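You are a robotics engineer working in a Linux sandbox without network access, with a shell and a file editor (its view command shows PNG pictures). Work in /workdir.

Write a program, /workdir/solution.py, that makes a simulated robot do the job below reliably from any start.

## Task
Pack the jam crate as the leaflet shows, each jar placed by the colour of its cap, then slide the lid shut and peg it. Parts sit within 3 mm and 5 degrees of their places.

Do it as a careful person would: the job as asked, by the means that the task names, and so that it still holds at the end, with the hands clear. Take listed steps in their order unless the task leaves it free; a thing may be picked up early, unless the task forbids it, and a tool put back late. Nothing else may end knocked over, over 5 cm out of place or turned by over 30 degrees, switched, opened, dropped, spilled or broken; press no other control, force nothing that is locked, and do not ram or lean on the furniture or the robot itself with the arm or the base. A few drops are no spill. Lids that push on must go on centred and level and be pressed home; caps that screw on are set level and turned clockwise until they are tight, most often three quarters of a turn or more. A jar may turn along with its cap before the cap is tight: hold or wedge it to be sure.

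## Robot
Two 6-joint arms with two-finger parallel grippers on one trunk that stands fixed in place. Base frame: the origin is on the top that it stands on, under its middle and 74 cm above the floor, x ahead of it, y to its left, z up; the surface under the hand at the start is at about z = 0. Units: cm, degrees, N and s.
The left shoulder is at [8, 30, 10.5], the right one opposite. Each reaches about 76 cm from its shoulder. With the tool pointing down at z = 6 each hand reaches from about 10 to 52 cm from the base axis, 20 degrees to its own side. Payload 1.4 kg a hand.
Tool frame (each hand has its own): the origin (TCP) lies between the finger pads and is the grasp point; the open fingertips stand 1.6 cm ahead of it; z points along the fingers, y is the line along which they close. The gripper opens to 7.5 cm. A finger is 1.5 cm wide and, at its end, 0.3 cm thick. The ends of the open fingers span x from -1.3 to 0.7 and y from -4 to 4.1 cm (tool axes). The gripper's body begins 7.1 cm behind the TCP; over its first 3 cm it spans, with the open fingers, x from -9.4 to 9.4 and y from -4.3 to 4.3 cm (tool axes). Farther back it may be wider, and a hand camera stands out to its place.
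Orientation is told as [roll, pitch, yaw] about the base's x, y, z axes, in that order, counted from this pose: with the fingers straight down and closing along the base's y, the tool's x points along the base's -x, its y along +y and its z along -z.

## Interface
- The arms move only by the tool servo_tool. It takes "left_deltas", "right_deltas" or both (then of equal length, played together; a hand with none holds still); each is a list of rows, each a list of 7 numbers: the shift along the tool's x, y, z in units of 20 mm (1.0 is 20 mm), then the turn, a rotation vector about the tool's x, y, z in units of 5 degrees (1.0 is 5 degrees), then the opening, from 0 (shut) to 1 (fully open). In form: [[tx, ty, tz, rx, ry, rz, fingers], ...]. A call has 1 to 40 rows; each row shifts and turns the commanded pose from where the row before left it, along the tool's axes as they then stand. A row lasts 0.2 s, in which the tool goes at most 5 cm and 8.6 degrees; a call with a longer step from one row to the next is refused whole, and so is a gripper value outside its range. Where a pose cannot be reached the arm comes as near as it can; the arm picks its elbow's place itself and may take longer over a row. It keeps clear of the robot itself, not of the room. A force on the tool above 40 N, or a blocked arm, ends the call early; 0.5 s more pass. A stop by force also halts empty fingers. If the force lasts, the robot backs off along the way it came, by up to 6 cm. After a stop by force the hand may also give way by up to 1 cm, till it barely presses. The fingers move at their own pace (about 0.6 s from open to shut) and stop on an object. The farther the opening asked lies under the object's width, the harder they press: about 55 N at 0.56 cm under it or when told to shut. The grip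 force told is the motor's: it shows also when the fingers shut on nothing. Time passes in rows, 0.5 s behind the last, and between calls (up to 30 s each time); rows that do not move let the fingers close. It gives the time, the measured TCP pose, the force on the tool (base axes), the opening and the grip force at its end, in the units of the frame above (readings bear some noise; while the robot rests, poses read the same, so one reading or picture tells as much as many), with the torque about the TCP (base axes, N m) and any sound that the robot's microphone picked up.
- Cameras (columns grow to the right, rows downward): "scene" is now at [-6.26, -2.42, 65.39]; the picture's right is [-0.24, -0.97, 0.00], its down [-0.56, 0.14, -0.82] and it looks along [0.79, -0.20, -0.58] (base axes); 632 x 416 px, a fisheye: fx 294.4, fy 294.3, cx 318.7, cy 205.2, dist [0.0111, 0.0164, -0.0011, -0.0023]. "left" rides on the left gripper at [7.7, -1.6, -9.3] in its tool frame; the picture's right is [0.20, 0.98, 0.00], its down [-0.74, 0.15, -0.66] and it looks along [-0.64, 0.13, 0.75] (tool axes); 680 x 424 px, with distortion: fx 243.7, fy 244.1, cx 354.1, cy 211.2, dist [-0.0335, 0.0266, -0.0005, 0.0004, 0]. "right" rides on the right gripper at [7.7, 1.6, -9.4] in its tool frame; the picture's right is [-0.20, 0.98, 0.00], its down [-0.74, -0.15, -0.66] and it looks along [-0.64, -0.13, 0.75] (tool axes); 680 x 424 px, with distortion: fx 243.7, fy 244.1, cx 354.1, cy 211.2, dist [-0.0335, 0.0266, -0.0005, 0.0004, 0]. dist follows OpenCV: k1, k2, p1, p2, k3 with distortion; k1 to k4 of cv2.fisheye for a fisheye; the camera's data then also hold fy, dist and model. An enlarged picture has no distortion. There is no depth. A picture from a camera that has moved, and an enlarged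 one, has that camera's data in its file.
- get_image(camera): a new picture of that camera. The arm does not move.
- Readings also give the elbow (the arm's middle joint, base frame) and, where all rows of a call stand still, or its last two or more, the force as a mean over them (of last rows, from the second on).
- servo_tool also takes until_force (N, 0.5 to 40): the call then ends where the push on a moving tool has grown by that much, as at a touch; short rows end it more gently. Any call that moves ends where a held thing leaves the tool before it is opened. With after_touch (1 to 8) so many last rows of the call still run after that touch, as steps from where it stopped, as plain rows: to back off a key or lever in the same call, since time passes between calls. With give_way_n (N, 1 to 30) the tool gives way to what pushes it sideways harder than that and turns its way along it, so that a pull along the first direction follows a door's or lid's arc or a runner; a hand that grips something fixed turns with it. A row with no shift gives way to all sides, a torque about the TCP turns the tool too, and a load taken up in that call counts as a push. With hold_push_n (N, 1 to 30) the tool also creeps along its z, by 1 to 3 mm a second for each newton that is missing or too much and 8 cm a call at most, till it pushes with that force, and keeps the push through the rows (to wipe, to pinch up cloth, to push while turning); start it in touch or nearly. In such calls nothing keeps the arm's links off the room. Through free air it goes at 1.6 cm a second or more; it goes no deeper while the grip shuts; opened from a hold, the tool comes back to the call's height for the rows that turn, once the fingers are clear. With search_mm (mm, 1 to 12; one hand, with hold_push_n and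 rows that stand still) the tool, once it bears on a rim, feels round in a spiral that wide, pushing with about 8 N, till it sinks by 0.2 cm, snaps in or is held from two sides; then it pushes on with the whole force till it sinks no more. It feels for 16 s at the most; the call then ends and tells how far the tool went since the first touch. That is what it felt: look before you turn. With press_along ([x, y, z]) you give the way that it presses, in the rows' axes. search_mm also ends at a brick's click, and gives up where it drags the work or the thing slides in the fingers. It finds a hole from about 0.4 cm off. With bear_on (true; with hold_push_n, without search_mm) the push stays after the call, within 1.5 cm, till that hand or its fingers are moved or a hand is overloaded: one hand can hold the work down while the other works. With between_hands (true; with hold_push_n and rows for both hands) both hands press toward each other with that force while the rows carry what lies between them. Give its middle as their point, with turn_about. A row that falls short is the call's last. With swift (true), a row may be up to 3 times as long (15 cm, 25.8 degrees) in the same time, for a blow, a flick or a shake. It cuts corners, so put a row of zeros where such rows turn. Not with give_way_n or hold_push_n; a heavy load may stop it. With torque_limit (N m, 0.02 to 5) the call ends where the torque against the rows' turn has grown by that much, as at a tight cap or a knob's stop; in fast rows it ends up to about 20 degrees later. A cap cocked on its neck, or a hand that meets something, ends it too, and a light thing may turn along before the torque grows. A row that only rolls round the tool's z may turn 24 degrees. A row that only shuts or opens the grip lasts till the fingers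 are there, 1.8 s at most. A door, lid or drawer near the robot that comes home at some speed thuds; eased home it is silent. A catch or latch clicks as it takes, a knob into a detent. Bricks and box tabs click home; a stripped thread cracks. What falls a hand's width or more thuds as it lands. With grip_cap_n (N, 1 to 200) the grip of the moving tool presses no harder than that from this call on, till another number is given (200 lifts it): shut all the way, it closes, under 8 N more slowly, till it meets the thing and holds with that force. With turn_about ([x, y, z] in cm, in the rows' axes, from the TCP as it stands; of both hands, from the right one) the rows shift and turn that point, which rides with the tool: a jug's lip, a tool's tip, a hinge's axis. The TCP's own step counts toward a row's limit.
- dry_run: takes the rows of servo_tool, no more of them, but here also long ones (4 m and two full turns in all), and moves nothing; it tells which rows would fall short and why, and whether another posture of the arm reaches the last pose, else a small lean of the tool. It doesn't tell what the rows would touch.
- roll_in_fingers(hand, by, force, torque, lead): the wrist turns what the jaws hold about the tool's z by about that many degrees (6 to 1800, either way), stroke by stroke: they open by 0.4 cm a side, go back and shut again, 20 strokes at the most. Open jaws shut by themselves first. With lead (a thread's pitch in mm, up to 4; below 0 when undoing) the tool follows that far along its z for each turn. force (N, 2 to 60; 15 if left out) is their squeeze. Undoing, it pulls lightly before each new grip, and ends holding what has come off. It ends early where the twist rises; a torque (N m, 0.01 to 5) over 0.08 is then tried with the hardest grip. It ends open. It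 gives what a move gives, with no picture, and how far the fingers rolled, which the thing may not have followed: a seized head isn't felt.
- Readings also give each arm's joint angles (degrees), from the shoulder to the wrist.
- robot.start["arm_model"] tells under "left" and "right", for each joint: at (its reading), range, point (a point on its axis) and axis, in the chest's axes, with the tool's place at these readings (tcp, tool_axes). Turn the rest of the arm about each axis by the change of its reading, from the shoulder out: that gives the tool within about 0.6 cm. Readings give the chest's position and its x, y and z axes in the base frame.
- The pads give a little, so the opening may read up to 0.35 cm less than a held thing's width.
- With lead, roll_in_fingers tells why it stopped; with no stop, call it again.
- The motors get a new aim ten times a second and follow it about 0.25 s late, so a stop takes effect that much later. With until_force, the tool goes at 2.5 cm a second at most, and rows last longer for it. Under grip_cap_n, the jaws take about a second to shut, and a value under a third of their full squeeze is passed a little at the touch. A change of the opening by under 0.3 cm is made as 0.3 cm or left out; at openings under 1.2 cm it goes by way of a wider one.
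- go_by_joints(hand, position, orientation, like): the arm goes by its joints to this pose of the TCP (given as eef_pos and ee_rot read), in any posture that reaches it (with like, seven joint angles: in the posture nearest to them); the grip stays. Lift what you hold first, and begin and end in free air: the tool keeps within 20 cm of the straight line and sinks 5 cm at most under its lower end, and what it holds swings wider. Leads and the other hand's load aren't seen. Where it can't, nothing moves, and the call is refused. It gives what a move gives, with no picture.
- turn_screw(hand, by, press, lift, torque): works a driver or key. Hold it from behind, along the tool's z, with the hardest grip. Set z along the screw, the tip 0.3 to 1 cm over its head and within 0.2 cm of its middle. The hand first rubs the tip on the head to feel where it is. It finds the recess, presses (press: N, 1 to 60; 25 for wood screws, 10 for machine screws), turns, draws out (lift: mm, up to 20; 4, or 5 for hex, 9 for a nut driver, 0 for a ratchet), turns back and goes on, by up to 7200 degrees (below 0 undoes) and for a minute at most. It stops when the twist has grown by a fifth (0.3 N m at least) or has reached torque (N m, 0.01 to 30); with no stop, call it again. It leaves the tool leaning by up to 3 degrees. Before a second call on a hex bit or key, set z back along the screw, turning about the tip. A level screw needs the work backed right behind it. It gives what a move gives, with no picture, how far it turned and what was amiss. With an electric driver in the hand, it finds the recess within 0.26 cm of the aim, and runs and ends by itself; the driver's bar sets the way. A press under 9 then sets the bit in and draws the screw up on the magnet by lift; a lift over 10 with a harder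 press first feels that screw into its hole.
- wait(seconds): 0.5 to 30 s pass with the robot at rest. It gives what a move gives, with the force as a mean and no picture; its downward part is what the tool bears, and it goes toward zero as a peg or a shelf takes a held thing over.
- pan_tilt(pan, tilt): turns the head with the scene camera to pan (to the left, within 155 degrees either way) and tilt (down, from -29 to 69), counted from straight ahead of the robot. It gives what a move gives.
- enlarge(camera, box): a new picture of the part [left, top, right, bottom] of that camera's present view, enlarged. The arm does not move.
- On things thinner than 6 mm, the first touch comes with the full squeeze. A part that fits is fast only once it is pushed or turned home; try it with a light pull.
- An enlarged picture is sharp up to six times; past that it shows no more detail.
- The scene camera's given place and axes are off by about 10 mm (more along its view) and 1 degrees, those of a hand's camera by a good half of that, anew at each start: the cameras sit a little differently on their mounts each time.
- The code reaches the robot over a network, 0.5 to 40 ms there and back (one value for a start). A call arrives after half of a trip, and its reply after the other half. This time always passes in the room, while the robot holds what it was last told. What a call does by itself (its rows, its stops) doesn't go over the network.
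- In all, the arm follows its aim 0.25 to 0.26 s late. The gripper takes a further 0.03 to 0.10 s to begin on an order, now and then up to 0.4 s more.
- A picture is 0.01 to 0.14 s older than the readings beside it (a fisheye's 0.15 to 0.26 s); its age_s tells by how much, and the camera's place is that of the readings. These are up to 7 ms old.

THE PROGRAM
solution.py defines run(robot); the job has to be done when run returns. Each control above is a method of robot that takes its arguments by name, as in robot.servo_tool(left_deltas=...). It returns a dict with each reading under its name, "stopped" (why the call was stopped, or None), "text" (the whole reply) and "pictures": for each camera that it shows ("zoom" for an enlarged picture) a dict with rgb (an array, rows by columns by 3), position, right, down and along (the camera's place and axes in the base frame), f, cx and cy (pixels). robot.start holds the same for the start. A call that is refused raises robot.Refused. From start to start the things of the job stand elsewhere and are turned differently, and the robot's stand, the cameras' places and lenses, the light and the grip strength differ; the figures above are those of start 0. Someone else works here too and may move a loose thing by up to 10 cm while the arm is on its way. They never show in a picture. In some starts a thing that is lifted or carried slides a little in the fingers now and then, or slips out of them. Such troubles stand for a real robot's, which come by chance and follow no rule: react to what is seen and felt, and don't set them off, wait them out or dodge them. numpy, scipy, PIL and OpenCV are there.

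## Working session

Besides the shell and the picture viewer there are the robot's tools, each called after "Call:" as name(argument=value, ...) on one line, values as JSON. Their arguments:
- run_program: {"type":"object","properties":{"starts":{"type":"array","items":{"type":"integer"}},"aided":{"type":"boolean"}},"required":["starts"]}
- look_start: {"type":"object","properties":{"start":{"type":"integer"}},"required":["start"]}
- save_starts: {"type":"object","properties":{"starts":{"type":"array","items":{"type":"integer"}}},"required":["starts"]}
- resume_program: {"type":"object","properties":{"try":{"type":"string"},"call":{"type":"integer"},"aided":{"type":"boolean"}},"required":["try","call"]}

Start 0 reads:
time: 0.0
left_eef_pos: [39.7, 29.52, 11.2]
left_ee_rot: [-0.5, 0.9, 0.0]
left_force: [-0.6, -0.4, -0.2]
left_wrist_torque: [0.02, 0.01, 0.0]
left_finger_gap: 7.49
left_finger_force: 0.0
left_joint angles: [0.5, 25.3, 0.0, 76.7, 78.9, 89.5, 0.5]
left_elbow: [19.31, 29.92, 34.4]
right_eef_pos: [39.72, -29.49, 11.89]
right_ee_rot: [0.4, 1.8, -0.1]
right_force: [-0.2, -0.5, -0.2]
right_wrist_torque: [-0.02, 0.0, 0.03]
right_finger_gap: 7.49
right_finger_force: 0.1
right_joint angles: [0.6, 26.4, 0.0, 73.7, 81.8, 89.5, 0.7]
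right_elbow: [19.67, -29.91, 34.21]
chest position: [0.01, -0.01, 10.5]
chest axes: [[1.0, 0.0, 0.0], [0.0, 1.0, 0.0], [0.0, 0.0, 1.0]]
head pan, tilt: [-13.9, 35.2]
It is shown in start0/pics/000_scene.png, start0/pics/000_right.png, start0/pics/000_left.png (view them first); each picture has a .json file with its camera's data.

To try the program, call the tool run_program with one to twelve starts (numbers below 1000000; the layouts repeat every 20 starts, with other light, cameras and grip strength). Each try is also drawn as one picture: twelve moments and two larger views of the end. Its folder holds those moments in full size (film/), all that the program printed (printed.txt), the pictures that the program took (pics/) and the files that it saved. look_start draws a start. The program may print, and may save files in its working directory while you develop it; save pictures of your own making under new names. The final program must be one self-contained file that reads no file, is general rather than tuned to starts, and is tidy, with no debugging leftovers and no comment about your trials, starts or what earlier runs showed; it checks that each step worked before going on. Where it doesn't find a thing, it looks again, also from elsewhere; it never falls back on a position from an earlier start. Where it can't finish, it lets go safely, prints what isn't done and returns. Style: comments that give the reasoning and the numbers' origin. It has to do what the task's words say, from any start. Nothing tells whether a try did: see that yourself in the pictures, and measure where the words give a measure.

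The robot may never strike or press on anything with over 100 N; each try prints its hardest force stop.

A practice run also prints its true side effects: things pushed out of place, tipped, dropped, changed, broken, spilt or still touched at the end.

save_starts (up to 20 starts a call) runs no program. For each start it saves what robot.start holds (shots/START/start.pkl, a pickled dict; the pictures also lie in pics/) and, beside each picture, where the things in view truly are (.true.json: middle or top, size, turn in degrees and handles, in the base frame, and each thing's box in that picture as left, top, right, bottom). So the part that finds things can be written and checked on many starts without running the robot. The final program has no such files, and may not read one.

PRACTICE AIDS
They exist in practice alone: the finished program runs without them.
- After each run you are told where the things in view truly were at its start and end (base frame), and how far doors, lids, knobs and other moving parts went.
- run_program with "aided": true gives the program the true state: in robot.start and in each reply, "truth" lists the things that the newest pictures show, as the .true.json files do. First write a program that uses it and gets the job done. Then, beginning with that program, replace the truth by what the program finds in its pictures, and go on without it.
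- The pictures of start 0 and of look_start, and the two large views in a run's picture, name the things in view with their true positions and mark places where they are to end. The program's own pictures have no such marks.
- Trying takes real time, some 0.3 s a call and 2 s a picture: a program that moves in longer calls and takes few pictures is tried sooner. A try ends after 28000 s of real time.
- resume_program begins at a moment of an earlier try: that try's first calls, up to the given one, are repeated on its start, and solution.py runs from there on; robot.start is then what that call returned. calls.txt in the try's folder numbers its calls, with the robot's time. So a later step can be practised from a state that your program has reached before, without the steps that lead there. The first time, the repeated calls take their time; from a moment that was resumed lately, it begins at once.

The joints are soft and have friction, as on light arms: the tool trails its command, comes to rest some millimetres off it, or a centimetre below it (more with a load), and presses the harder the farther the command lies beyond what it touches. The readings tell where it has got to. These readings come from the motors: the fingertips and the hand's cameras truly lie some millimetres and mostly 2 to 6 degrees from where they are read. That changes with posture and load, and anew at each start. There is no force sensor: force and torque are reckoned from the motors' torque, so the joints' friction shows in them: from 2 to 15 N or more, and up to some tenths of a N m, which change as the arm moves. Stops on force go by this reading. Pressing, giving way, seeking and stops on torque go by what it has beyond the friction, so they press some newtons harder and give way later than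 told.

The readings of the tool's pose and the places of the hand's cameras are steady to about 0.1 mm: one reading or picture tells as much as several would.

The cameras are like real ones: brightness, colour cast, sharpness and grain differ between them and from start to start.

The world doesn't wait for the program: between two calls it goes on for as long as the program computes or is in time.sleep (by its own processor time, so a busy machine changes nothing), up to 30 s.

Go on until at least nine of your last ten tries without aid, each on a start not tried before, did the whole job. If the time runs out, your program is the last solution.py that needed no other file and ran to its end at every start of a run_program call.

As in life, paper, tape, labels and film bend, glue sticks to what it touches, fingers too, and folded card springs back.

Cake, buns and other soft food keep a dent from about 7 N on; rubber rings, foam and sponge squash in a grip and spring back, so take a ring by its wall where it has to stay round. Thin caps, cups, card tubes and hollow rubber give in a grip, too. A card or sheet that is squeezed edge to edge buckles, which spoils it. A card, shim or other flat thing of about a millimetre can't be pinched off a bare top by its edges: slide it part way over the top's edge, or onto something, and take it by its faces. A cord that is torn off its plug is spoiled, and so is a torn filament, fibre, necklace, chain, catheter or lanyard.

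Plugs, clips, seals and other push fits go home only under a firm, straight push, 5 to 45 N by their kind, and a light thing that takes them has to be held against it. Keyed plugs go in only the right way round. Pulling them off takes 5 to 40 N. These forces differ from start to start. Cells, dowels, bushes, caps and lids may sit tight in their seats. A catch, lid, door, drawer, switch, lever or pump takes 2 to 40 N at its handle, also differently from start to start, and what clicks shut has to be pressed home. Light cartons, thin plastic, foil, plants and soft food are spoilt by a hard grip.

```bash
cd /workdir; ls -laR . | head -60; cat start0/pics/*.json; nproc; free -g; python3 -c "import cv2, scipy, numpy; print(cv2.__version__, scipy.__version__, numpy.__version__)"; pip list 2>/dev/null
```

```text
.:
total 16
drwxr-xr-x  4 agent agent 4096 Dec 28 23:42 .
drwxr-xr-x 22 root  root  4096 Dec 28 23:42 ..
drwxr-xr-x  2 agent agent 4096 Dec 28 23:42 pics
drwxr-xr-x  3 agent agent 4096 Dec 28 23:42 start0

./pics:
total 8
drwxr-xr-x 2 agent agent 4096 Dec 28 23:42 .
drwxr-xr-x 4 agent agent 4096 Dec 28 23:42 ..

./start0:
total 12
drwxr-xr-x 3 agent agent 4096 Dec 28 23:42 .
drwxr-xr-x 4 agent agent 4096 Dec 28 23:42 ..
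drwxr-xr-x 2 agent agent 4096 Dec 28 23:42 pics

./start0/pics:
total 1264
drwxr-xr-x 2 agent agent   4096 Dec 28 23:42 .
drwxr-xr-x 3 agent agent   4096 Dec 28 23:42 ..
-rw-r--r-- 1 agent agent    273 Jan  1  1970 000_left.json
-rw-r--r-- 1 agent agent 444775 Jan  1  1970 000_left.png
-rw-r--r-- 1 agent agent    275 Jan  1  1970 000_right.json
-rw-r--r-- 1 agent agent 393957 Jan  1  1970 000_right.png
-rw-r--r-- 1 agent agent    273 Jan  1  1970 000_scene.json
-rw-r--r-- 1 agent agent 427642 Jan  1  1970 000_scene.png
{"position": [32.11, 28.0, 20.55], "right": [-0.203, 0.9792, -0.0041], "down": [0.7484, 0.1578, 0.6442], "along": [0.6314, 0.1277, -0.7649], "f": 243.7, "cx": 354.1, "cy": 211.2, "fy": 244.1, "dist": [-0.0335, 0.0266, -0.0005, 0.0004, 0], "model": "radial", "age_s": 0.121}{"position": [32.16, -28.01, 21.47], "right": [0.2046, 0.9789, 0.0028], "down": [0.7589, -0.1603, 0.6311], "along": [0.6182, -0.127, -0.7756], "f": 243.7, "cx": 354.1, "cy": 211.2, "fy": 244.1, "dist": [-0.0335, 0.0266, -0.0005, 0.0004, 0], "model": "radial", "age_s": 0.122}{"position": [-6.26, -2.42, 65.39], "right": [-0.2409, -0.9706, 0.0], "down": [-0.5589, 0.1387, -0.8175], "along": [0.7935, -0.1969, -0.5759], "f": 294.4, "cx": 318.7, "cy": 205.2, "fy": 294.3, "dist": [0.0111, 0.0164, -0.0011, -0.0023], "model": "fisheye", "age_s": 0.227}2
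               total        used        free      shared  buff/cache   available
Mem:               3           0           3           0           0           3
Swap:              0           0           0
4.12.0 1.16.1 2.3.5
```

View /workdir/start0/pics/000_scene.png

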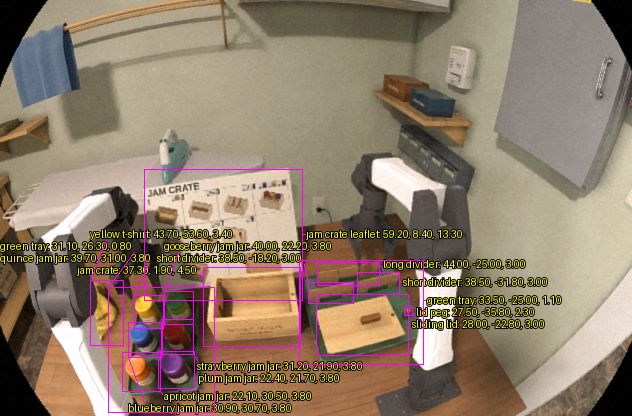

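View /workdir/start0/pics/000_right.png

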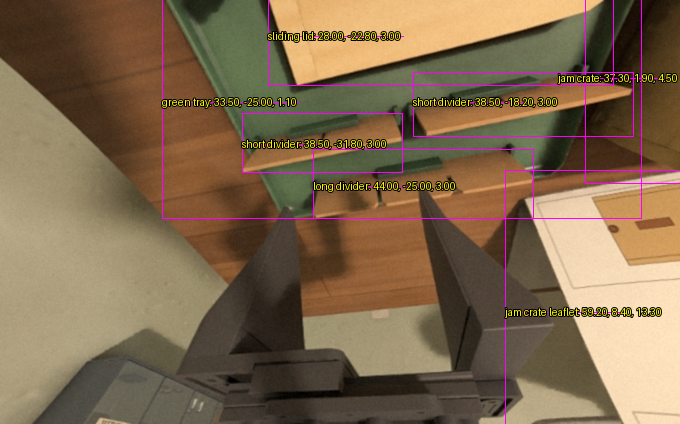

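View /workdir/start0/pics/000_left.png

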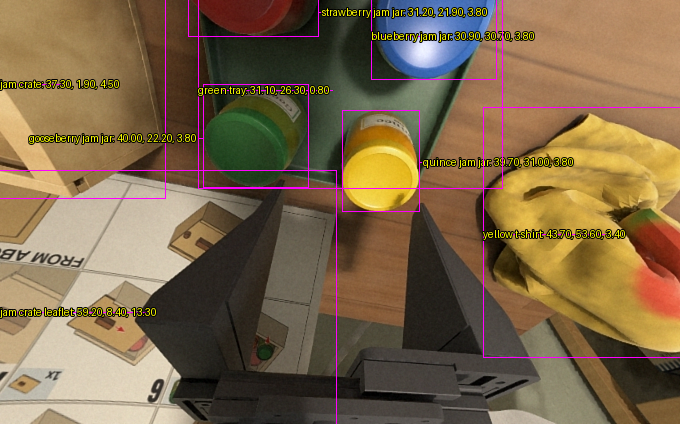

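Call:
save_starts(starts=[0,1,2,3,4,5,6,7,8,9,10,11,12,13,14,15,16,17,18,19])

```text
shots/0: start.pkl, pics/000_scene.true.json, pics/000_right.true.json, pics/000_left.true.json
shots/1: start.pkl, pics/000_scene.true.json, pics/000_right.true.json, pics/000_left.true.json
shots/2: start.pkl, pics/000_scene.true.json, pics/000_right.true.json, pics/000_left.true.json
shots/3: start.pkl, pics/000_scene.true.json, pics/000_right.true.json, pics/000_left.true.json
shots/4: start.pkl, pics/000_scene.true.json, pics/000_right.true.json, pics/000_left.true.json
shots/5: start.pkl, pics/000_scene.true.json, pics/000_right.true.json, pics/000_left.true.json
shots/6: start.pkl, pics/000_scene.true.json, pics/000_right.true.json, pics/000_left.true.json
shots/7: start.pkl, pics/000_scene.true.json, pics/000_right.true.json, pics/000_left.true.json
shots/8: start.pkl, pics/000_scene.true.json, pics/000_right.true.json, pics/000_left.true.json
shots/9: start.pkl, pics/000_scene.true.json, pics/000_right.true.json, pics/000_left.true.json
shots/10: start.pkl, pics/000_scene.true.json, pics/000_right.true.json, pics/000_left.true.json
shots/11: start.pkl, pics/000_scene.true.json, pics/000_right.true.json, pics/000_left.true.json
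shots/12: start.pkl, pics/000_scene.true.json, pics/000_right.true.json, pics/000_left.true.json
shots/13: start.pkl, pics/000_scene.true.json, pics/000_right.true.json, pics/000_left.true.json
shots/14: start.pkl, pics/000_scene.true.json, pics/000_right.true.json, pics/000_left.true.json
shots/15: start.pkl, pics/000_scene.true.json, pics/000_right.true.json, pics/000_left.true.json
shots/16: start.pkl, pics/000_scene.true.json, pics/000_right.true.json, pics/000_left.true.json
shots/17: start.pkl, pics/000_scene.true.json, pics/000_right.true.json, pics/000_left.true.json
shots/18: start.pkl, pics/000_scene.true.json, pics/000_right.true.json, pics/000_left.true.json
shots/19: start.pkl, pics/000_scene.true.json, pics/000_right.true.json, pics/000_left.true.json
```

```bash
cd /workdir; ls shots/0 shots/0/pics; cat shots/0/pics/000_scene.true.json; echo; python3 -c "
import pickle
s=pickle.load(open('shots/0/start.pkl','rb'))
for k,v in s.items():
    if k=='pictures':
        for c,p in v.items(): print(c,{a:(b if a!='rgb' else b.shape) for a,b in p.items()})
    else: print(k,':',v)
"
```

```text
shots/0:
pics
start.pkl

shots/0/pics:
000_left.json
000_left.png
000_left.true.json
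000_right.json
000_right.png
000_right.true.json
000_scene.json
000_scene.png
000_scene.true.json
{"time_s": 0.0, "things": [{"name": "jam crate", "centre": [37.3, 1.9, 4.5], "size": [21.0, 14.1, 9.0], "yaw": -94.0, "tilt": 0, "foot_top_z": [0.0, 9.0], "box": [203, 267, 300, 346]}, {"name": "long divider", "centre": [44.0, -25.0, 3.0], "size": [18.0, 0.3, 5.2], "yaw": -90.0, "tilt": 0, "foot_top_z": [0.4, 5.6], "box": [317, 262, 379, 285]}, {"name": "short divider", "centre": [38.5, -18.2, 3.0], "size": [11.9, 0.3, 5.2], "yaw": -90.0, "tilt": 0, "foot_top_z": [0.4, 5.6], "box": [308, 282, 353, 303]}, {"name": "short divider", "centre": [38.5, -31.8, 3.0], "size": [11.9, 0.3, 5.2], "yaw": -90.0, "tilt": 0, "foot_top_z": [0.4, 5.6], "box": [357, 272, 399, 294]}, {"name": "strawberry jam jar", "centre": [31.2, 21.9, 3.8], "size": [5.4, 5.4, 6.8], "yaw": -123.0, "tilt": 0, "foot_top_z": [0.4, 7.2], "box": [162, 319, 193, 354]}, {"name": "quince jam jar", "centre": [39.7, 31.0, 3.8], "size": [5.4, 5.4, 6.8], "yaw": -109.0, "tilt": 0, "foot_top_z": [0.4, 7.2], "box": [134, 295, 163, 328]}, {"name": "plum jam jar", "centre": [22.4, 21.7, 3.8], "size": [5.4, 5.4, 6.8], "yaw": -95.0, "tilt": 0, "foot_top_z": [0.4, 7.2], "box": [158, 351, 194, 388]}, {"name": "gooseberry jam jar", "centre": [40.0, 22.2, 3.8], "size": [5.4, 5.4, 6.8], "yaw": -81.0, "tilt": 0, "foot_top_z": [0.4, 7.2], "box": [164, 291, 193, 324]}, {"name": "apricot jam jar", "centre": [22.1, 30.5, 3.8], "size": [5.4, 5.4, 6.8], "yaw": -67.0, "tilt": 0, "foot_top_z": [0.4, 7.2], "box": [122, 352, 160, 391]}, {"name": "blueberry jam jar", "centre": [30.9, 30.7, 3.8], "size": [5.4, 5.4, 6.8], "yaw": -53.0, "tilt": 0, "foot_top_z": [0.4, 7.2], "box": [128, 322, 161, 357]}, {"name": "sliding lid", "centre": [28.0, -22.8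, 3.0], "size": [19.5, 12.8, 2.3], "yaw": -90.0, "tilt": 0, "foot_top_z": [1.8, 4.1], "box": [316, 294, 408, 355]}, {"name": "lid peg", "centre": [27.5, -35.8, 2.3], "size": [1.6, 1.6, 3.7], "yaw": -90.0, "tilt": 0, "foot_top_z": [0.4, 4.1], "box": [404, 307, 412, 315]}, {"name": "green tray", "centre": [33.5, -25.0, 1.1], "size": [28.0, 27.0, 2.2], "yaw": -90.0, "tilt": 0, "foot_top_z": [0.0, 2.2], "box": [299, 260, 423, 364]}, {"name": "green tray", "centre": [31.1, 26.3, 0.8], "size": [18.0, 27.0, 1.6], "yaw": -88.0, "tilt": 0, "foot_top_z": [0.0, 1.6], "box": [108, 287, 214, 412]}, {"name": "yellow t-shirt", "centre": [43.7, 53.6, 3.4], "corners": [[33.4, 46.1, 0.6], [41.7, 42.9, 1.3], [54.6, 52.6, 0.9], [46.1, 63.8, 0.2]], "top_z": 12.0, "own_corners": [[43.7, 46.7, 0.2], [43.7, 52.4, 0.1], [53.0, 56.5, 0.1], [35.5, 47.7, 0.5]], "lies_open": 0.21, "neck": [44.2, 62.7, 0.2], "box": [90, 280, 123, 345]}, {"name": "jam crate leaflet", "centre": [59.2, 8.4, 13.3], "size": [42.0, 19.3, 26.5], "yaw": -88.0, "tilt": 0, "foot_top_z": [0.0, 26.5], "box": [144, 169, 302, 300]}]}
stopped : None
text : time: 0.0
left_eef_pos: [39.7, 29.52, 11.2]
left_ee_rot: [-0.5, 0.9, 0.0]
left_force: [-0.6, -0.4, -0.2]
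left_wrist_torque: [0.02, 0.01, 0.0]
left_finger_gap: 7.49
left_finger_force: 0.0
left_joint angles: [0.5, 25.3, 0.0, 76.7, 78.9, 89.5, 0.5]
left_elbow: [19.31, 29.92, 34.4]
right_eef_pos: [39.72, -29.49, 11.89]
right_ee_rot: [0.4, 1.8, -0.1]
right_force: [-0.2, -0.5, -0.2]
right_wrist_torque: [-0.02, 0.0, 0.03]
right_finger_gap: 7.49
right_finger_force: 0.1
right_joint angles: [0.6, 26.4, 0.0, 73.7, 81.8, 89.5, 0.7]
right_elbow: [19.67, -29.91, 34.21]
chest position: [0.01, -0.01, 10.5]
chest axes: [[1.0, 0.0, 0.0], [0.0, 1.0, 0.0], [0.0, 0.0, 1.0]]
head pan, tilt: [-13.9, 35.2]
time : 0.0
left_eef_pos : [39.7, 29.52, 11.2]
left_ee_rot : [-0.5, 0.9, 0.0]
left_force : [-0.6, -0.4, -0.2]
left_wrist_torque : [0.02, 0.01, 0.0]
left_finger_gap : 7.49
left_finger_force : 0.0
left_joint angles : [0.5, 25.3, 0.0, 76.7, 78.9, 89.5, 0.5]
left_elbow : [19.31, 29.92, 34.4]
right_eef_pos : [39.72, -29.49, 11.89]
right_ee_rot : [0.4, 1.8, -0.1]
right_force : [-0.2, -0.5, -0.2]
right_wrist_torque : [-0.02, 0.0, 0.03]
right_finger_gap : 7.49
right_finger_force : 0.1
right_joint angles : [0.6, 26.4, 0.0, 73.7, 81.8, 89.5, 0.7]
right_elbow : [19.67, -29.91, 34.21]
chest position : [0.01, -0.01, 10.5]
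chest axes : [[1.0, 0.0, 0.0], [0.0, 1.0, 0.0], [0.0, 0.0, 1.0]]
head pan, tilt : [-13.9, 35.2]
scene {'position': array([-6.26, -2.42, 65.39]), 'right': array([-0.2409, -0.9706,  0.    ]), 'down': array([-0.5589,  0.1387, -0.8175]), 'along': array([ 0.7935, -0.1969, -0.5759]), 'f': 294.4, 'cx': 318.7, 'cy': 205.2, 'fy': 294.3, 'dist': array([ 0.0111,  0.0164, -0.0011, -0.0023]), 'model': 'fisheye', 'age_s': 0.227, 'rgb': (416, 632, 3)}
right {'position': array([ 32.16, -28.01,  21.47]), 'right': array([0.2046, 0.9789, 0.0028]), 'down': array([ 0.7589, -0.1603,  0.6311]), 'along': array([ 0.6182, -0.127 , -0.7756]), 'f': 243.7, 'cx': 354.1, 'cy': 211.2, 'fy': 244.1, 'dist': array([-0.0335,  0.0266, -0.0005,  0.0004,  0.    ]), 'model': 'radial', 'age_s': 0.122, 'rgb': (424, 680, 3)}
left {'position': array([32.11, 28.  , 20.55]), 'right': array([-0.203 ,  0.9792, -0.0041]), 'down': array([0.7484, 0.1578, 0.6442]), 'along': array([ 0.6314,  0.1277, -0.7649]), 'f': 243.7, 'cx': 354.1, 'cy': 211.2, 'fy': 244.1, 'dist': array([-0.0335,  0.0266, -0.0005,  0.0004,  0.    ]), 'model': 'radial', 'age_s': 0.121, 'rgb': (424, 680, 3)}
arm_model : {'left': {'at': [0.49, 25.27, 0.01, 76.66, 78.95, 89.46, 0.5], 'range': [[-148.0, 173.0], [-88.0, 118.0], [0.0, 0.0], [2.0, 175.0], [-88.0, 88.0], [2.0, 178.0], [-118.0, 118.0]], 'point': [[6.0, 30.0, -4.09], [8.0, 29.98, 0.0], [8.0, 29.98, 0.0], [19.27, 29.88, 23.88], [44.48, 29.67, 24.68], [48.32, 29.64, 17.22], [44.31, 29.64, 13.75]], 'axis': [[0.0, 0.0, -1.0], [0.0085, 1.0, 0.0], [0.0, 0.0, 0.0], [0.0085, 1.0, 0.0], [0.0085, 1.0, 0.0], [0.9998, -0.0085, -0.0154], [0.0154, 0.0093, 0.9998]], 'slides': [False, False, False, False, False, False, False], 'tcp': [39.71, 29.52, 0.72], 'tool_axes': [[-0.9999, -0.0002, 0.0154], [-0.0004, 1.0,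 -0.0093], [-0.0154, -0.0093, -0.9998]]}, 'right': {'at': [0.57, 26.37, 0.0, 73.72, 81.75, 89.54, 0.66], 'range': [[-148.0, 173.0], [-88.0, 118.0], [0.0, 0.0], [2.0, 175.0], [-88.0, 88.0], [2.0, 178.0], [-118.0, 118.0]], 'point': [[6.0, -30.0, -4.09], [8.0, -29.98, 0.0], [8.0, -29.98, 0.0], [19.72, -29.86, 23.66], [44.9, -29.61, 25.27], [48.61, -29.57, 17.75], [44.54, -29.59, 14.35]], 'axis': [[0.0, 0.0, 1.0], [-0.01, 1.0, 0.0], [0.0, 0.0, 0.0], [-0.01, 1.0, 0.0], [-0.01, 1.0, 0.0], [-0.9994, -0.01, 0.0321], [-0.0322, 0.0077, -0.9995]], 'slides': [False, False, False, False, False, False, False], 'tcp': [39.72, -29.48, 1.4], 'tool_axes': [[-0.9995, 0.0016, 0.0322], [0.0018, 1.0, 0.0076], [-0.0322, 0.0077, -0.9995]]}}
```

```bash
cd /workdir; python3 -c "
import json
for i in range(20):
    d={}
    for c in ['scene','left','right']:
        for t in json.load(open(f'shots/{i}/pics/000_{c}.true.json'))['things']:
            d[(t['name'],tuple(t.get('centre',[])))]=t
    print('---',i, json.load(open(f'shots/{i}/pics/000_scene.json'))['position'])
    for t in sorted(d.values(),key=lambda t:t['name']):
        print('  ',t['name'],t.get('centre'),t.get('size'),t.get('yaw'),t.get('tilt'),t.get('foot_top_z'))
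" > truth.txt; head -120 truth.txt
python3 -c "
import cv2, numpy as np
for k in range(0,20,4):
    ims=[cv2.imread(f'/workdir/shots/{i}/pics/000_scene.png') for i in range(k,k+4)]
    cv2.imwrite(f'/workdir/m{k}.png',np.vstack([np.hstack(ims[:2]),np.hstack(ims[2:])]))
"
```

```text
--- 0 [-6.26, -2.42, 65.39]
   apricot jam jar [22.1, 30.5, 3.8] [5.4, 5.4, 6.8] -67.0 0 [0.4, 7.2]
   blueberry jam jar [30.9, 30.7, 3.8] [5.4, 5.4, 6.8] -53.0 0 [0.4, 7.2]
   gooseberry jam jar [40.0, 22.2, 3.8] [5.4, 5.4, 6.8] -81.0 0 [0.4, 7.2]
   green tray [33.5, -25.0, 1.1] [28.0, 27.0, 2.2] -90.0 0 [0.0, 2.2]
   green tray [31.1, 26.3, 0.8] [18.0, 27.0, 1.6] -88.0 0 [0.0, 1.6]
   jam crate [37.3, 1.9, 4.5] [21.0, 14.1, 9.0] -94.0 0 [0.0, 9.0]
   jam crate leaflet [59.2, 8.4, 13.3] [42.0, 19.3, 26.5] -88.0 0 [0.0, 26.5]
   lid peg [27.5, -35.8, 2.3] [1.6, 1.6, 3.7] -90.0 0 [0.4, 4.1]
   long divider [44.0, -25.0, 3.0] [18.0, 0.3, 5.2] -90.0 0 [0.4, 5.6]
   plum jam jar [22.4, 21.7, 3.8] [5.4, 5.4, 6.8] -95.0 0 [0.4, 7.2]
   quince jam jar [39.7, 31.0, 3.8] [5.4, 5.4, 6.8] -109.0 0 [0.4, 7.2]
   short divider [38.5, -18.2, 3.0] [11.9, 0.3, 5.2] -90.0 0 [0.4, 5.6]
   short divider [38.5, -31.8, 3.0] [11.9, 0.3, 5.2] -90.0 0 [0.4, 5.6]
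   sliding lid [28.0, -22.8, 3.0] [19.5, 12.8, 2.3] -90.0 0 [1.8, 4.1]
   strawberry jam jar [31.2, 21.9, 3.8] [5.4, 5.4, 6.8] -123.0 0 [0.4, 7.2]
   yellow t-shirt [43.7, 53.6, 3.4] None None None None
--- 1 [-8.87, 2.99, 61.85]
   apricot jam jar [24.2, 30.4, 3.8] [5.4, 5.4, 6.8] -69.0 0 [0.4, 7.2]
   blueberry jam jar [33.0, 30.4, 3.8] [5.4, 5.4, 6.8] -55.0 0 [0.4, 7.2]
   gooseberry jam jar [41.8, 21.6, 3.8] [5.4, 5.4, 6.8] -83.0 0 [0.4, 7.2]
   green tray [33.0, 26.0, 0.8] [18.0, 27.0, 1.6] -90.0 0 [0.0, 1.6]
   green tray [33.5, -25.0, 1.1] [28.0, 27.0, 2.2] -90.0 0 [0.0, 2.2]
   jam crate [33.5, 5.1, 4.5] [21.0, 14.1, 9.0] -164.0 0 [0.0, 9.0]
   jam crate leaflet [59.8, 8.6, 13.3] [42.0, 19.3, 26.5] -89.0 0 [0.0, 26.5]
   lid peg [27.5, -35.8, 2.3] [1.6, 1.6, 3.7] -90.0 0 [0.4, 4.1]
   long divider [44.0, -25.0, 3.0] [18.0, 0.3, 5.2] -90.0 0 [0.4, 5.6]
   plum jam jar [24.2, 21.6, 3.8] [5.4, 5.4, 6.8] -97.0 0 [0.4, 7.2]
   quince jam jar [41.8, 30.4, 3.8] [5.4, 5.4, 6.8] -111.0 0 [0.4, 7.2]
   short divider [38.5, -18.2, 3.0] [11.9, 0.3, 5.2] -90.0 0 [0.4, 5.6]
   short divider [38.5, -31.8, 3.0] [11.9, 0.3, 5.2] -90.0 0 [0.4, 5.6]
   sliding lid [28.0, -22.8, 3.0] [19.5, 12.8, 2.3] -90.0 0 [1.8, 4.1]
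   strawberry jam jar [33.0, 21.6, 3.8] [5.4, 5.4, 6.8] -125.0 0 [0.4, 7.2]
   yellow t-shirt [43.7, 53.6, 3.4] None None None None
--- 2 [-6.01, 1.8, 65.71]
   apricot jam jar [24.2, 30.4, 3.8] [5.4, 5.4, 6.8] -69.0 0 [0.4, 7.2]
   blueberry jam jar [33.0, 30.4, 3.8] [5.4, 5.4, 6.8] -55.0 0 [0.4, 7.2]
   gooseberry jam jar [41.8, 21.6, 3.8] [5.4, 5.4, 6.8] -83.0 0 [0.4, 7.2]
   green tray [33.0, 26.0, 0.8] [18.0, 27.0, 1.6] -90.0 0 [0.0, 1.6]
   green tray [33.5, -25.0, 1.1] [28.0, 27.0, 2.2] -90.0 0 [0.0, 2.2]
   jam crate [34.4, 4.2, 4.5] [21.0, 14.1, 9.0] -179.0 0 [0.0, 9.0]
   jam crate leaflet [59.0, 4.8, 13.3] [42.0, 19.3, 26.5] -90.0 0 [0.0, 26.5]
   lid peg [27.5, -35.8, 2.3] [1.6, 1.6, 3.7] -90.0 0 [0.4, 4.1]
   long divider [44.0, -25.0, 3.0] [18.0, 0.3, 5.2] -90.0 0 [0.4, 5.6]
   plum jam jar [24.2, 21.6, 3.8] [5.4, 5.4, 6.8] -97.0 0 [0.4, 7.2]
   quince jam jar [41.8, 30.4, 3.8] [5.4, 5.4, 6.8] -111.0 0 [0.4, 7.2]
   short divider [38.5, -18.2, 3.0] [11.9, 0.3, 5.2] -90.0 0 [0.4, 5.6]
   short divider [38.5, -31.8, 3.0] [11.9, 0.3, 5.2] -90.0 0 [0.4, 5.6]
   sliding lid [28.0, -22.8, 3.0] [19.5, 12.8, 2.3] -90.0 0 [1.8, 4.1]
   strawberry jam jar [33.0, 21.6, 3.8] [5.4, 5.4, 6.8] -125.0 0 [0.4, 7.2]
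   yellow t-shirt [43.7, 53.6, 3.4] None None None None
--- 3 [-6.51, 2.94, 65.14]
   apricot jam jar [22.7, 30.5, 3.8] [5.4, 5.4, 6.8] -67.0 0 [0.4, 7.2]
   blueberry jam jar [31.5, 30.9, 3.8] [5.4, 5.4, 6.8] -53.0 0 [0.4, 7.2]
   gooseberry jam jar [40.7, 22.5, 3.8] [5.4, 5.4, 6.8] -81.0 0 [0.4, 7.2]
   green tray [31.7, 26.5, 0.8] [18.0, 27.0, 1.6] -88.0 0 [0.0, 1.6]
   green tray [33.7, -25.4, 1.1] [28.0, 27.0, 2.2] -94.0 0 [0.0, 2.2]
   jam crate [27.9, 1.6, 4.5] [21.0, 14.1, 9.0] 176.0 0 [0.0, 9.0]
   jam crate leaflet [59.5, 7.2, 13.3] [42.0, 19.3, 26.5] -90.0 0 [0.0, 26.5]
   lid peg [27.0, -35.7, 2.3] [1.6, 1.6, 3.7] -94.0 0 [0.4, 4.1]
   long divider [44.2, -26.2, 3.0] [18.0, 0.3, 5.2] -94.0 0 [0.4, 5.6]
   plum jam jar [23.1, 21.7, 3.8] [5.4, 5.4, 6.8] -95.0 0 [0.4, 7.2]
   quince jam jar [40.3, 31.2, 3.8] [5.4, 5.4, 6.8] -109.0 0 [0.4, 7.2]
   short divider [39.2, -19.0, 3.0] [11.9, 0.3, 5.2] -94.0 0 [0.4, 5.6]
   short divider [38.2, -32.6, 3.0] [11.9, 0.3, 5.2] -94.0 0 [0.4, 5.6]
   sliding lid [28.4, -22.8, 3.0] [19.5, 12.8, 2.3] -94.0 0 [1.8, 4.1]
   strawberry jam jar [31.9, 22.1, 3.8] [5.4, 5.4, 6.8] -123.0 0 [0.4, 7.2]
   yellow t-shirt [43.7, 53.6, 3.4] None None None None
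--- 4 [-6.41, -2.42, 65.05]
   apricot jam jar [24.8, 30.8, 3.8] [5.4, 5.4, 6.8] -71.0 0 [0.4, 7.2]
   blueberry jam jar [33.6, 30.6, 3.8] [5.4, 5.4, 6.8] -57.0 0 [0.4, 7.2]
   gooseberry jam jar [42.2, 21.5, 3.8] [5.4, 5.4, 6.8] -85.0 0 [0.4, 7.2]
   green tray [33.5, 26.2, 0.8] [18.0, 27.0, 1.6] -92.0 0 [0.0, 1.6]
   green tray [33.5, -25.0, 1.1] [28.0, 27.0, 2.2] -90.0 0 [0.0, 2.2]
   jam crate [32.8, 0.9, 4.5] [21.0, 14.1, 9.0] 9.0 0 [0.0, 9.0]
   jam crate leaflet [58.8, 5.5, 13.3] [42.0, 19.3, 26.5] -91.0 0 [0.0, 26.5]
   lid peg [27.5, -35.8, 2.3] [1.6, 1.6, 3.7] -90.0 0 [0.4, 4.1]
   long divider [44.0, -25.0, 3.0] [18.0, 0.3, 5.2] -90.0 0 [0.4, 5.6]
   plum jam jar [24.6, 22.0, 3.8] [5.4, 5.4, 6.8] -99.0 0 [0.4, 7.2]
   quince jam jar [42.4, 30.3, 3.8] [5.4, 5.4, 6.8] -113.0 0 [0.4, 7.2]
   short divider [38.5, -18.2, 3.0] [11.9, 0.3, 5.2] -90.0 0 [0.4, 5.6]
   short divider [38.5, -31.8, 3.0] [11.9, 0.3, 5.2] -90.0 0 [0.4, 5.6]
   sliding lid [28.0, -22.8, 3.0] [19.5, 12.8, 2.3] -90.0 0 [1.8, 4.1]
   strawberry jam jar [33.4, 21.8, 3.8] [5.4, 5.4, 6.8] -127.0 0 [0.4, 7.2]
   yellow t-shirt [43.7, 53.6, 3.4] None None None None
--- 5 [-6.24, 1.7, 65.09]
   apricot jam jar [25.2, 30.5, 3.8] [5.4, 5.4, 6.8] -64.0 0 [0.4, 7.2]
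   blueberry jam jar [34.0, 31.2, 3.8] [5.4, 5.4, 6.8] -50.0 0 [0.4, 7.2]
   gooseberry jam jar [43.5, 23.1, 3.8] [5.4, 5.4, 6.8] -78.0 0 [0.4, 7.2]
   green tray [34.4, 26.8, 0.8] [18.0, 27.0, 1.6] -85.0 0 [0.0, 1.6]
   green tray [33.5, -25.0, 1.1] [28.0, 27.0, 2.2] -90.0 0 [0.0, 2.2]
   jam crate [34.7, 3.5, 4.5] [21.0, 14.1, 9.0] -95.0 0 [0.0, 9.0]
   jam crate leaflet [60.0, 6.0, 13.3] [42.0, 19.3, 26.5] -90.0 0 [0.0, 26.5]
   lid peg [27.5, -35.8, 2.3] [1.6, 1.6, 3.7] -90.0 0 [0.4, 4.1]
   long divider [44.0, -25.0, 3.0] [18.0, 0.3, 5.2] -90.0 0 [0.4, 5.6]
   plum jam jar [25.9, 21.7, 3.8] [5.4, 5.4, 6.8] -92.0 0 [0.4, 7.2]
   quince jam jar [42.8, 31.9, 3.8] [5.4, 5.4, 6.8] -106.0 0 [0.4, 7.2]
   short divider [38.5, -18.2, 3.0] [11.9, 0.3, 5.2] -90.0 0 [0.4, 5.6]
   short divider [38.5, -31.8, 3.0] [11.9, 0.3, 5.2] -90.0 0 [0.4, 5.6]
   sliding lid [28.0, -22.8, 3.0] [19.5, 12.8, 2.3] -90.0 0 [1.8, 4.1]
   strawberry jam jar [34.7, 22.4, 3.8] [5.4, 5.4, 6.8] -120.0 0 [0.4, 7.2]
   yellow t-shirt [43.7, 53.6, 3.4] None None None None
--- 6 [-8.88, 0.87, 61.32]
   apricot jam jar [24.2, 30.4, 3.8] [5.4, 5.4, 6.8] -69.0 0 [0.4, 7.2]
   blueberry jam jar [33.0, 30.4, 3.8] [5.4, 5.4, 6.8] -55.0 0 [0.4, 7.2]
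   gooseberry jam jar [41.8, 21.6, 3.8] [5.4, 5.4, 6.8] -83.0 0 [0.4, 7.2]
   green tray [33.0, 26.0, 0.8] [18.0, 27.0, 1.6] -90.0 0 [0.0, 1.6]
   green tray [33.5, -25.0, 1.1] [28.0, 27.0, 2.2] -90.0 0 [0.0, 2.2]
   jam crate [34.6, 0.9, 4.5] [21.0, 14.1, 9.0] 166.0 0 [0.0, 9.0]
   jam crate leaflet [59.6, 7.8, 13.3] [42.0, 19.3, 26.5] -88.0 0 [0.0, 26.5]
   lid peg [27.5, -35.8, 2.3] [1.6, 1.6, 3.7] -90.0 0 [0.4, 4.1]
   long divider [44.0, -25.0, 3.0] [18.0, 0.3, 5.2] -90.0 0 [0.4, 5.6]
   plum jam jar [24.2, 21.6, 3.8] [5.4, 5.4, 6.8] -97.0 0 [0.4, 7.2]
   quince jam jar [41.8, 30.4, 3.8] [5.4, 5.4, 6.8] -111.0 0 [0.4, 7.2]
   short divider [38.5, -18.2, 3.0] [11.9, 0.3, 5.2] -90.0 0 [0.4, 5.6]
   short divider [38.5, -31.8, 3.0] [11.9, 0.3, 5.2] -90.0 0 [0.4, 5.6]
   sliding lid [28.0, -22.8, 3.0] [19.5, 12.8, 2.3] -90.0 0 [1.8, 4.1]
   strawberry jam jar [33.0, 21.6, 3.8] [5.4, 5.4, 6.8] -125.0 0 [0.4, 7.2]
   yellow t-shirt [43.7, 53.6, 3.4] None None None None
--- 7 [-9.39, -0.97, 60.91]
```

View /workdir/m0.png

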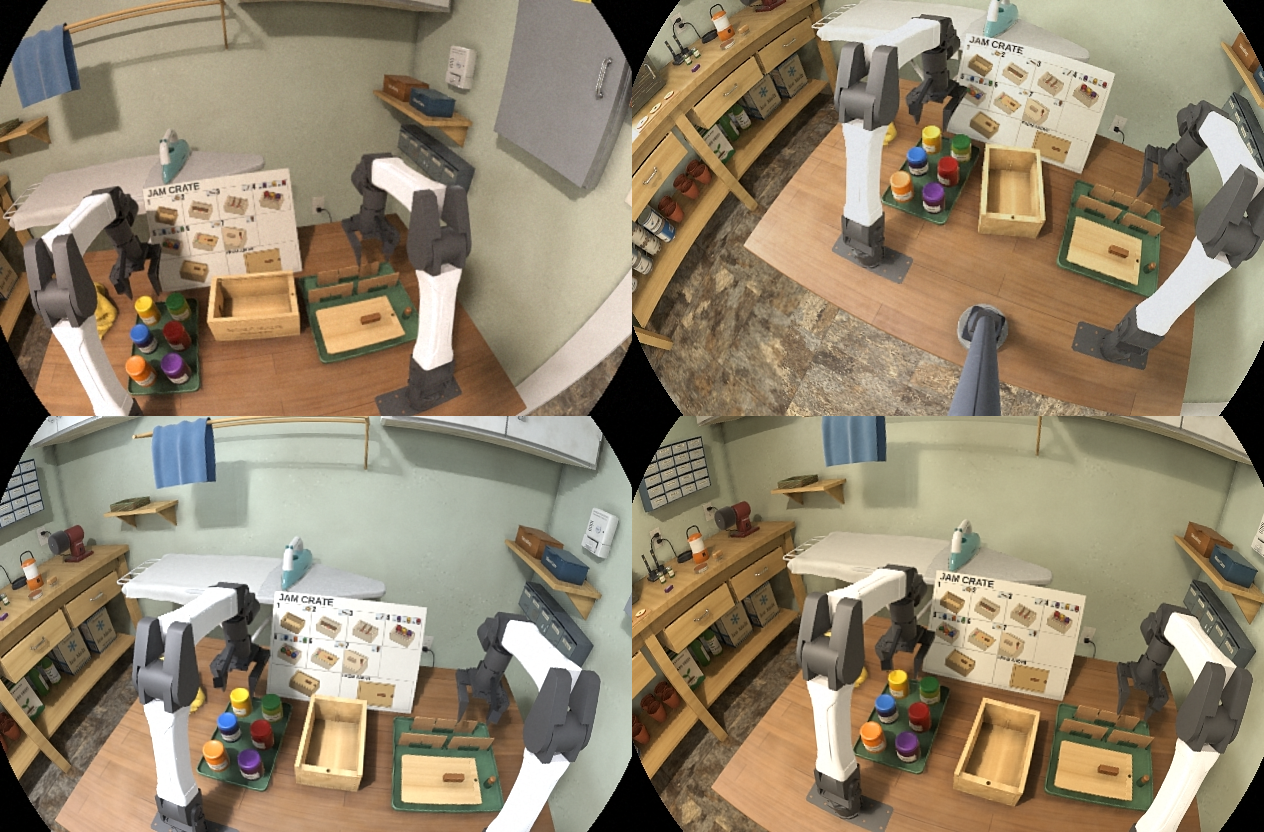

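```bash
cd /workdir; grep -E "jam crate \[" truth.txt | cat -n; grep -E "leaflet" truth.txt | cut -c1-90| cat -n;  grep -E "28.0, 27.0" truth.txt | cat -n;  grep -E "18.0, 27.0" truth.txt | cat -n; grep -v -E "jam|tray|divider|lid|---" truth.txt | sort | uniq -c; grep -- --- truth.txt
cat > solution.py <<'EOF'
import numpy as np, cv2
def run(robot):
    r = robot.pan_tilt(pan=5, tilt=45)
    print(r['text'])
    r = robot.get_image(camera='scene')
    for box in ([215,110,375,240],[215,110,300,175],[290,110,375,175],[215,170,300,235],[290,170,375,235],[240,210,380,310],[350,220,470,330]):
        r = robot.enlarge(camera='scene', box=box)
        print(r['text'])
        p=r['pictures']['zoom']
        print({a:(b if a!='rgb' else b.shape) for a,b in p.items()})
EOF
```

```text
     1	   jam crate [37.3, 1.9, 4.5] [21.0, 14.1, 9.0] -94.0 0 [0.0, 9.0]
     2	   jam crate [33.5, 5.1, 4.5] [21.0, 14.1, 9.0] -164.0 0 [0.0, 9.0]
     3	   jam crate [34.4, 4.2, 4.5] [21.0, 14.1, 9.0] -179.0 0 [0.0, 9.0]
     4	   jam crate [27.9, 1.6, 4.5] [21.0, 14.1, 9.0] 176.0 0 [0.0, 9.0]
     5	   jam crate [32.8, 0.9, 4.5] [21.0, 14.1, 9.0] 9.0 0 [0.0, 9.0]
     6	   jam crate [34.7, 3.5, 4.5] [21.0, 14.1, 9.0] -95.0 0 [0.0, 9.0]
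     7	   jam crate [34.6, 0.9, 4.5] [21.0, 14.1, 9.0] 166.0 0 [0.0, 9.0]
     8	   jam crate [37.4, 3.0, 4.5] [21.0, 14.1, 9.0] -89.0 0 [0.0, 9.0]
     9	   jam crate [32.9, 0.8, 4.5] [21.0, 14.1, 9.0] -23.0 0 [0.0, 9.0]
    10	   jam crate [35.2, 5.4, 4.5] [21.0, 14.1, 9.0] -168.0 0 [0.0, 9.0]
    11	   jam crate [33.5, 3.5, 4.5] [21.0, 14.1, 9.0] -90.0 0 [0.0, 9.0]
    12	   jam crate [33.2, 3.3, 4.5] [21.0, 14.1, 9.0] -86.0 0 [0.0, 9.0]
    13	   jam crate [34.8, -1.9, 4.5] [21.0, 14.1, 9.0] -18.0 0 [0.0, 9.0]
    14	   jam crate [33.8, 3.4, 4.5] [21.0, 14.1, 9.0] -91.0 0 [0.0, 9.0]
    15	   jam crate [34.4, 9.5, 4.5] [21.0, 14.1, 9.0] -178.0 0 [0.0, 9.0]
    16	   jam crate [32.7, 4.9, 4.5] [21.0, 14.1, 9.0] -19.0 0 [0.0, 9.0]
    17	   jam crate [33.0, 1.6, 4.5] [21.0, 14.1, 9.0] 85.0 0 [0.0, 9.0]
    18	   jam crate [33.7, 2.3, 4.5] [21.0, 14.1, 9.0] -99.0 0 [0.0, 9.0]
    19	   jam crate [23.5, -1.9, 4.5] [21.0, 14.1, 9.0] -178.0 0 [0.0, 9.0]
    20	   jam crate [28.3, 2.0, 4.5] [21.0, 14.1, 9.0] 177.0 0 [0.0, 9.0]
     1	   jam crate leaflet [59.2, 8.4, 13.3] [42.0, 19.3, 26.5] -88.0 0 [0.0, 26.5]
     2	   jam crate leaflet [59.8, 8.6, 13.3] [42.0, 19.3, 26.5] -89.0 0 [0.0, 26.5]
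     3	   jam crate leaflet [59.0, 4.8, 13.3] [42.0, 19.3, 26.5] -90.0 0 [0.0, 26.5]
     4	   jam crate leaflet [59.5, 7.2, 13.3] [42.0, 19.3, 26.5] -90.0 0 [0.0, 26.5]
     5	   jam crate leaflet [58.8, 5.5, 13.3] [42.0, 19.3, 26.5] -91.0 0 [0.0, 26.5]
     6	   jam crate leaflet [60.0, 6.0, 13.3] [42.0, 19.3, 26.5] -90.0 0 [0.0, 26.5]
     7	   jam crate leaflet [59.6, 7.8, 13.3] [42.0, 19.3, 26.5] -88.0 0 [0.0, 26.5]
     8	   jam crate leaflet [59.1, 5.0, 13.3] [42.0, 19.3, 26.5] -90.0 0 [0.0, 26.5]
     9	   jam crate leaflet [59.0, 8.7, 13.3] [42.0, 19.3, 26.5] -91.0 0 [0.0, 26.5]
    10	   jam crate leaflet [59.1, -0.3, 13.3] [42.0, 19.3, 26.5] -90.0 0 [0.0, 26.5]
    11	   jam crate leaflet [59.6, 6.6, 13.3] [42.0, 19.3, 26.5] -91.0 0 [0.0, 26.5]
    12	   jam crate leaflet [59.6, 5.3, 13.3] [42.0, 19.3, 26.5] -89.0 0 [0.0, 26.5]
    13	   jam crate leaflet [60.2, 0.5, 13.3] [42.0, 19.3, 26.5] -90.0 0 [0.0, 26.5]
    14	   jam crate leaflet [60.0, 6.0, 13.3] [42.0, 19.3, 26.5] -90.0 0 [0.0, 26.5]
    15	   jam crate leaflet [58.9, 7.6, 13.3] [42.0, 19.3, 26.5] -89.0 0 [0.0, 26.5]
    16	   jam crate leaflet [60.0, 6.0, 13.3] [42.0, 19.3, 26.5] -90.0 0 [0.0, 26.5]
    17	   jam crate leaflet [59.1, 8.2, 13.3] [42.0, 19.3, 26.5] -89.0 0 [0.0, 26.5]
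    18	   jam crate leaflet [58.2, 4.9, 13.3] [42.0, 19.3, 26.5] -90.0 0 [0.0, 26.5]
    19	   jam crate leaflet [54.8, 0.0, 13.3] [42.0, 19.3, 26.5] -89.0 0 [0.0, 26.5]
    20	   jam crate leaflet [60.0, -2.3, 13.3] [42.0, 19.3, 26.5] -91.0 0 [0.0, 26.5]
     1	   green tray [33.5, -25.0, 1.1] [28.0, 27.0, 2.2] -90.0 0 [0.0, 2.2]
     2	   green tray [33.5, -25.0, 1.1] [28.0, 27.0, 2.2] -90.0 0 [0.0, 2.2]
     3	   green tray [33.5, -25.0, 1.1] [28.0, 27.0, 2.2] -90.0 0 [0.0, 2.2]
     4	   green tray [33.7, -25.4, 1.1] [28.0, 27.0, 2.2] -94.0 0 [0.0, 2.2]
     5	   green tray [33.5, -25.0, 1.1] [28.0, 27.0, 2.2] -90.0 0 [0.0, 2.2]
     6	   green tray [33.5, -25.0, 1.1] [28.0, 27.0, 2.2] -90.0 0 [0.0, 2.2]
     7	   green tray [33.5, -25.0, 1.1] [28.0, 27.0, 2.2] -90.0 0 [0.0, 2.2]
     8	   green tray [33.3, -25.9, 1.1] [28.0, 27.0, 2.2] -90.0 0 [0.0, 2.2]
     9	   green tray [33.5, -25.0, 1.1] [28.0, 27.0, 2.2] -90.0 0 [0.0, 2.2]
    10	   green tray [33.5, -25.0, 1.1] [28.0, 27.0, 2.2] -90.0 0 [0.0, 2.2]
    11	   green tray [33.4, -23.3, 1.1] [28.0, 27.0, 2.2] -92.0 0 [0.0, 2.2]
    12	   green tray [33.1, -23.7, 1.1] [28.0, 27.0, 2.2] -92.0 0 [0.0, 2.2]
    13	   green tray [33.6, -29.5, 1.1] [28.0, 27.0, 2.2] -91.0 0 [0.0, 2.2]
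    14	   green tray [33.4, -24.6, 1.1] [28.0, 27.0, 2.2] -96.0 0 [0.0, 2.2]
    15	   green tray [33.1, -18.4, 1.1] [28.0, 27.0, 2.2] -93.0 0 [0.0, 2.2]
    16	   green tray [33.4, -24.0, 1.1] [28.0, 27.0, 2.2] -93.0 0 [0.0, 2.2]
    17	   green tray [33.5, -25.0, 1.1] [28.0, 27.0, 2.2] -90.0 0 [0.0, 2.2]
    18	   green tray [33.5, -25.0, 1.1] [28.0, 27.0, 2.2] -90.0 0 [0.0, 2.2]
    19	   green tray [28.5, -30.0, 1.1] [28.0, 27.0, 2.2] -90.0 0 [0.0, 2.2]
    20	   green tray [33.5, -25.0, 1.1] [28.0, 27.0, 2.2] -90.0 0 [0.0, 2.2]
     1	   green tray [31.1, 26.3, 0.8] [18.0, 27.0, 1.6] -88.0 0 [0.0, 1.6]
     2	   green tray [33.0, 26.0, 0.8] [18.0, 27.0, 1.6] -90.0 0 [0.0, 1.6]
     3	   green tray [33.0, 26.0, 0.8] [18.0, 27.0, 1.6] -90.0 0 [0.0, 1.6]
     4	   green tray [31.7, 26.5, 0.8] [18.0, 27.0, 1.6] -88.0 0 [0.0, 1.6]
     5	   green tray [33.5, 26.2, 0.8] [18.0, 27.0, 1.6] -92.0 0 [0.0, 1.6]
     6	   green tray [34.4, 26.8, 0.8] [18.0, 27.0, 1.6] -85.0 0 [0.0, 1.6]
     7	   green tray [33.0, 26.0, 0.8] [18.0, 27.0, 1.6] -90.0 0 [0.0, 1.6]
     8	   green tray [33.0, 26.0, 0.8] [18.0, 27.0, 1.6] -90.0 0 [0.0, 1.6]
     9	   green tray [32.1, 26.7, 0.8] [18.0, 27.0, 1.6] -90.0 0 [0.0, 1.6]
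    10	   green tray [32.9, 26.2, 0.8] [18.0, 27.0, 1.6] -90.0 0 [0.0, 1.6]
    11	   green tray [33.0, 26.0, 0.8] [18.0, 27.0, 1.6] -90.0 0 [0.0, 1.6]
    12	   green tray [33.9, 26.3, 0.8] [18.0, 27.0, 1.6] -86.0 0 [0.0, 1.6]
    13	   green tray [33.5, 21.1, 0.8] [18.0, 27.0, 1.6] -93.0 0 [0.0, 1.6]
    14	   green tray [33.0, 26.0, 0.8] [18.0, 27.0, 1.6] -90.0 0 [0.0, 1.6]
    15	   green tray [33.0, 31.0, 0.8] [18.0, 27.0, 1.6] -90.0 0 [0.0, 1.6]
    16	   green tray [33.0, 26.0, 0.8] [18.0, 27.0, 1.6] -90.0 0 [0.0, 1.6]
    17	   green tray [33.0, 26.0, 0.8] [18.0, 27.0, 1.6] -90.0 0 [0.0, 1.6]
    18	   green tray [33.0, 26.0, 0.8] [18.0, 27.0, 1.6] -90.0 0 [0.0, 1.6]
    19	   green tray [28.0, 21.0, 0.8] [18.0, 27.0, 1.6] -90.0 0 [0.0, 1.6]
    20	   green tray [34.0, 26.1, 0.8] [18.0, 27.0, 1.6] -92.0 0 [0.0, 1.6]
      1    yellow t-shirt [38.7, 48.6, 3.4] None None None None
      1    yellow t-shirt [43.7, 48.6, 3.4] None None None None
     17    yellow t-shirt [43.7, 53.6, 3.4] None None None None
      1    yellow t-shirt [43.7, 58.6, 3.4] None None None None
--- 0 [-6.26, -2.42, 65.39]
--- 1 [-8.87, 2.99, 61.85]
--- 2 [-6.01, 1.8, 65.71]
--- 3 [-6.51, 2.94, 65.14]
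--- 4 [-6.41, -2.42, 65.05]
--- 5 [-6.24, 1.7, 65.09]
--- 6 [-8.88, 0.87, 61.32]
--- 7 [-9.39, -0.97, 60.91]
--- 8 [-7.97, 1.4, 62.3]
--- 9 [-8.81, 1.67, 61.52]
--- 10 [-9.98, -1.2, 60.51]
--- 11 [-10.25, -2.15, 60.52]
--- 12 [-6.52, 1.63, 64.48]
--- 13 [-9.13, 0.37, 61.07]
--- 14 [-8.24, 0.68, 61.91]
--- 15 [-8.47, -0.83, 61.7]
--- 16 [-6.26, 1.06, 64.84]
--- 17 [-10.31, -2.31, 60.51]
--- 18 [-10.19, -1.99, 60.51]
--- 19 [-8.24, 2.56, 62.33]
```

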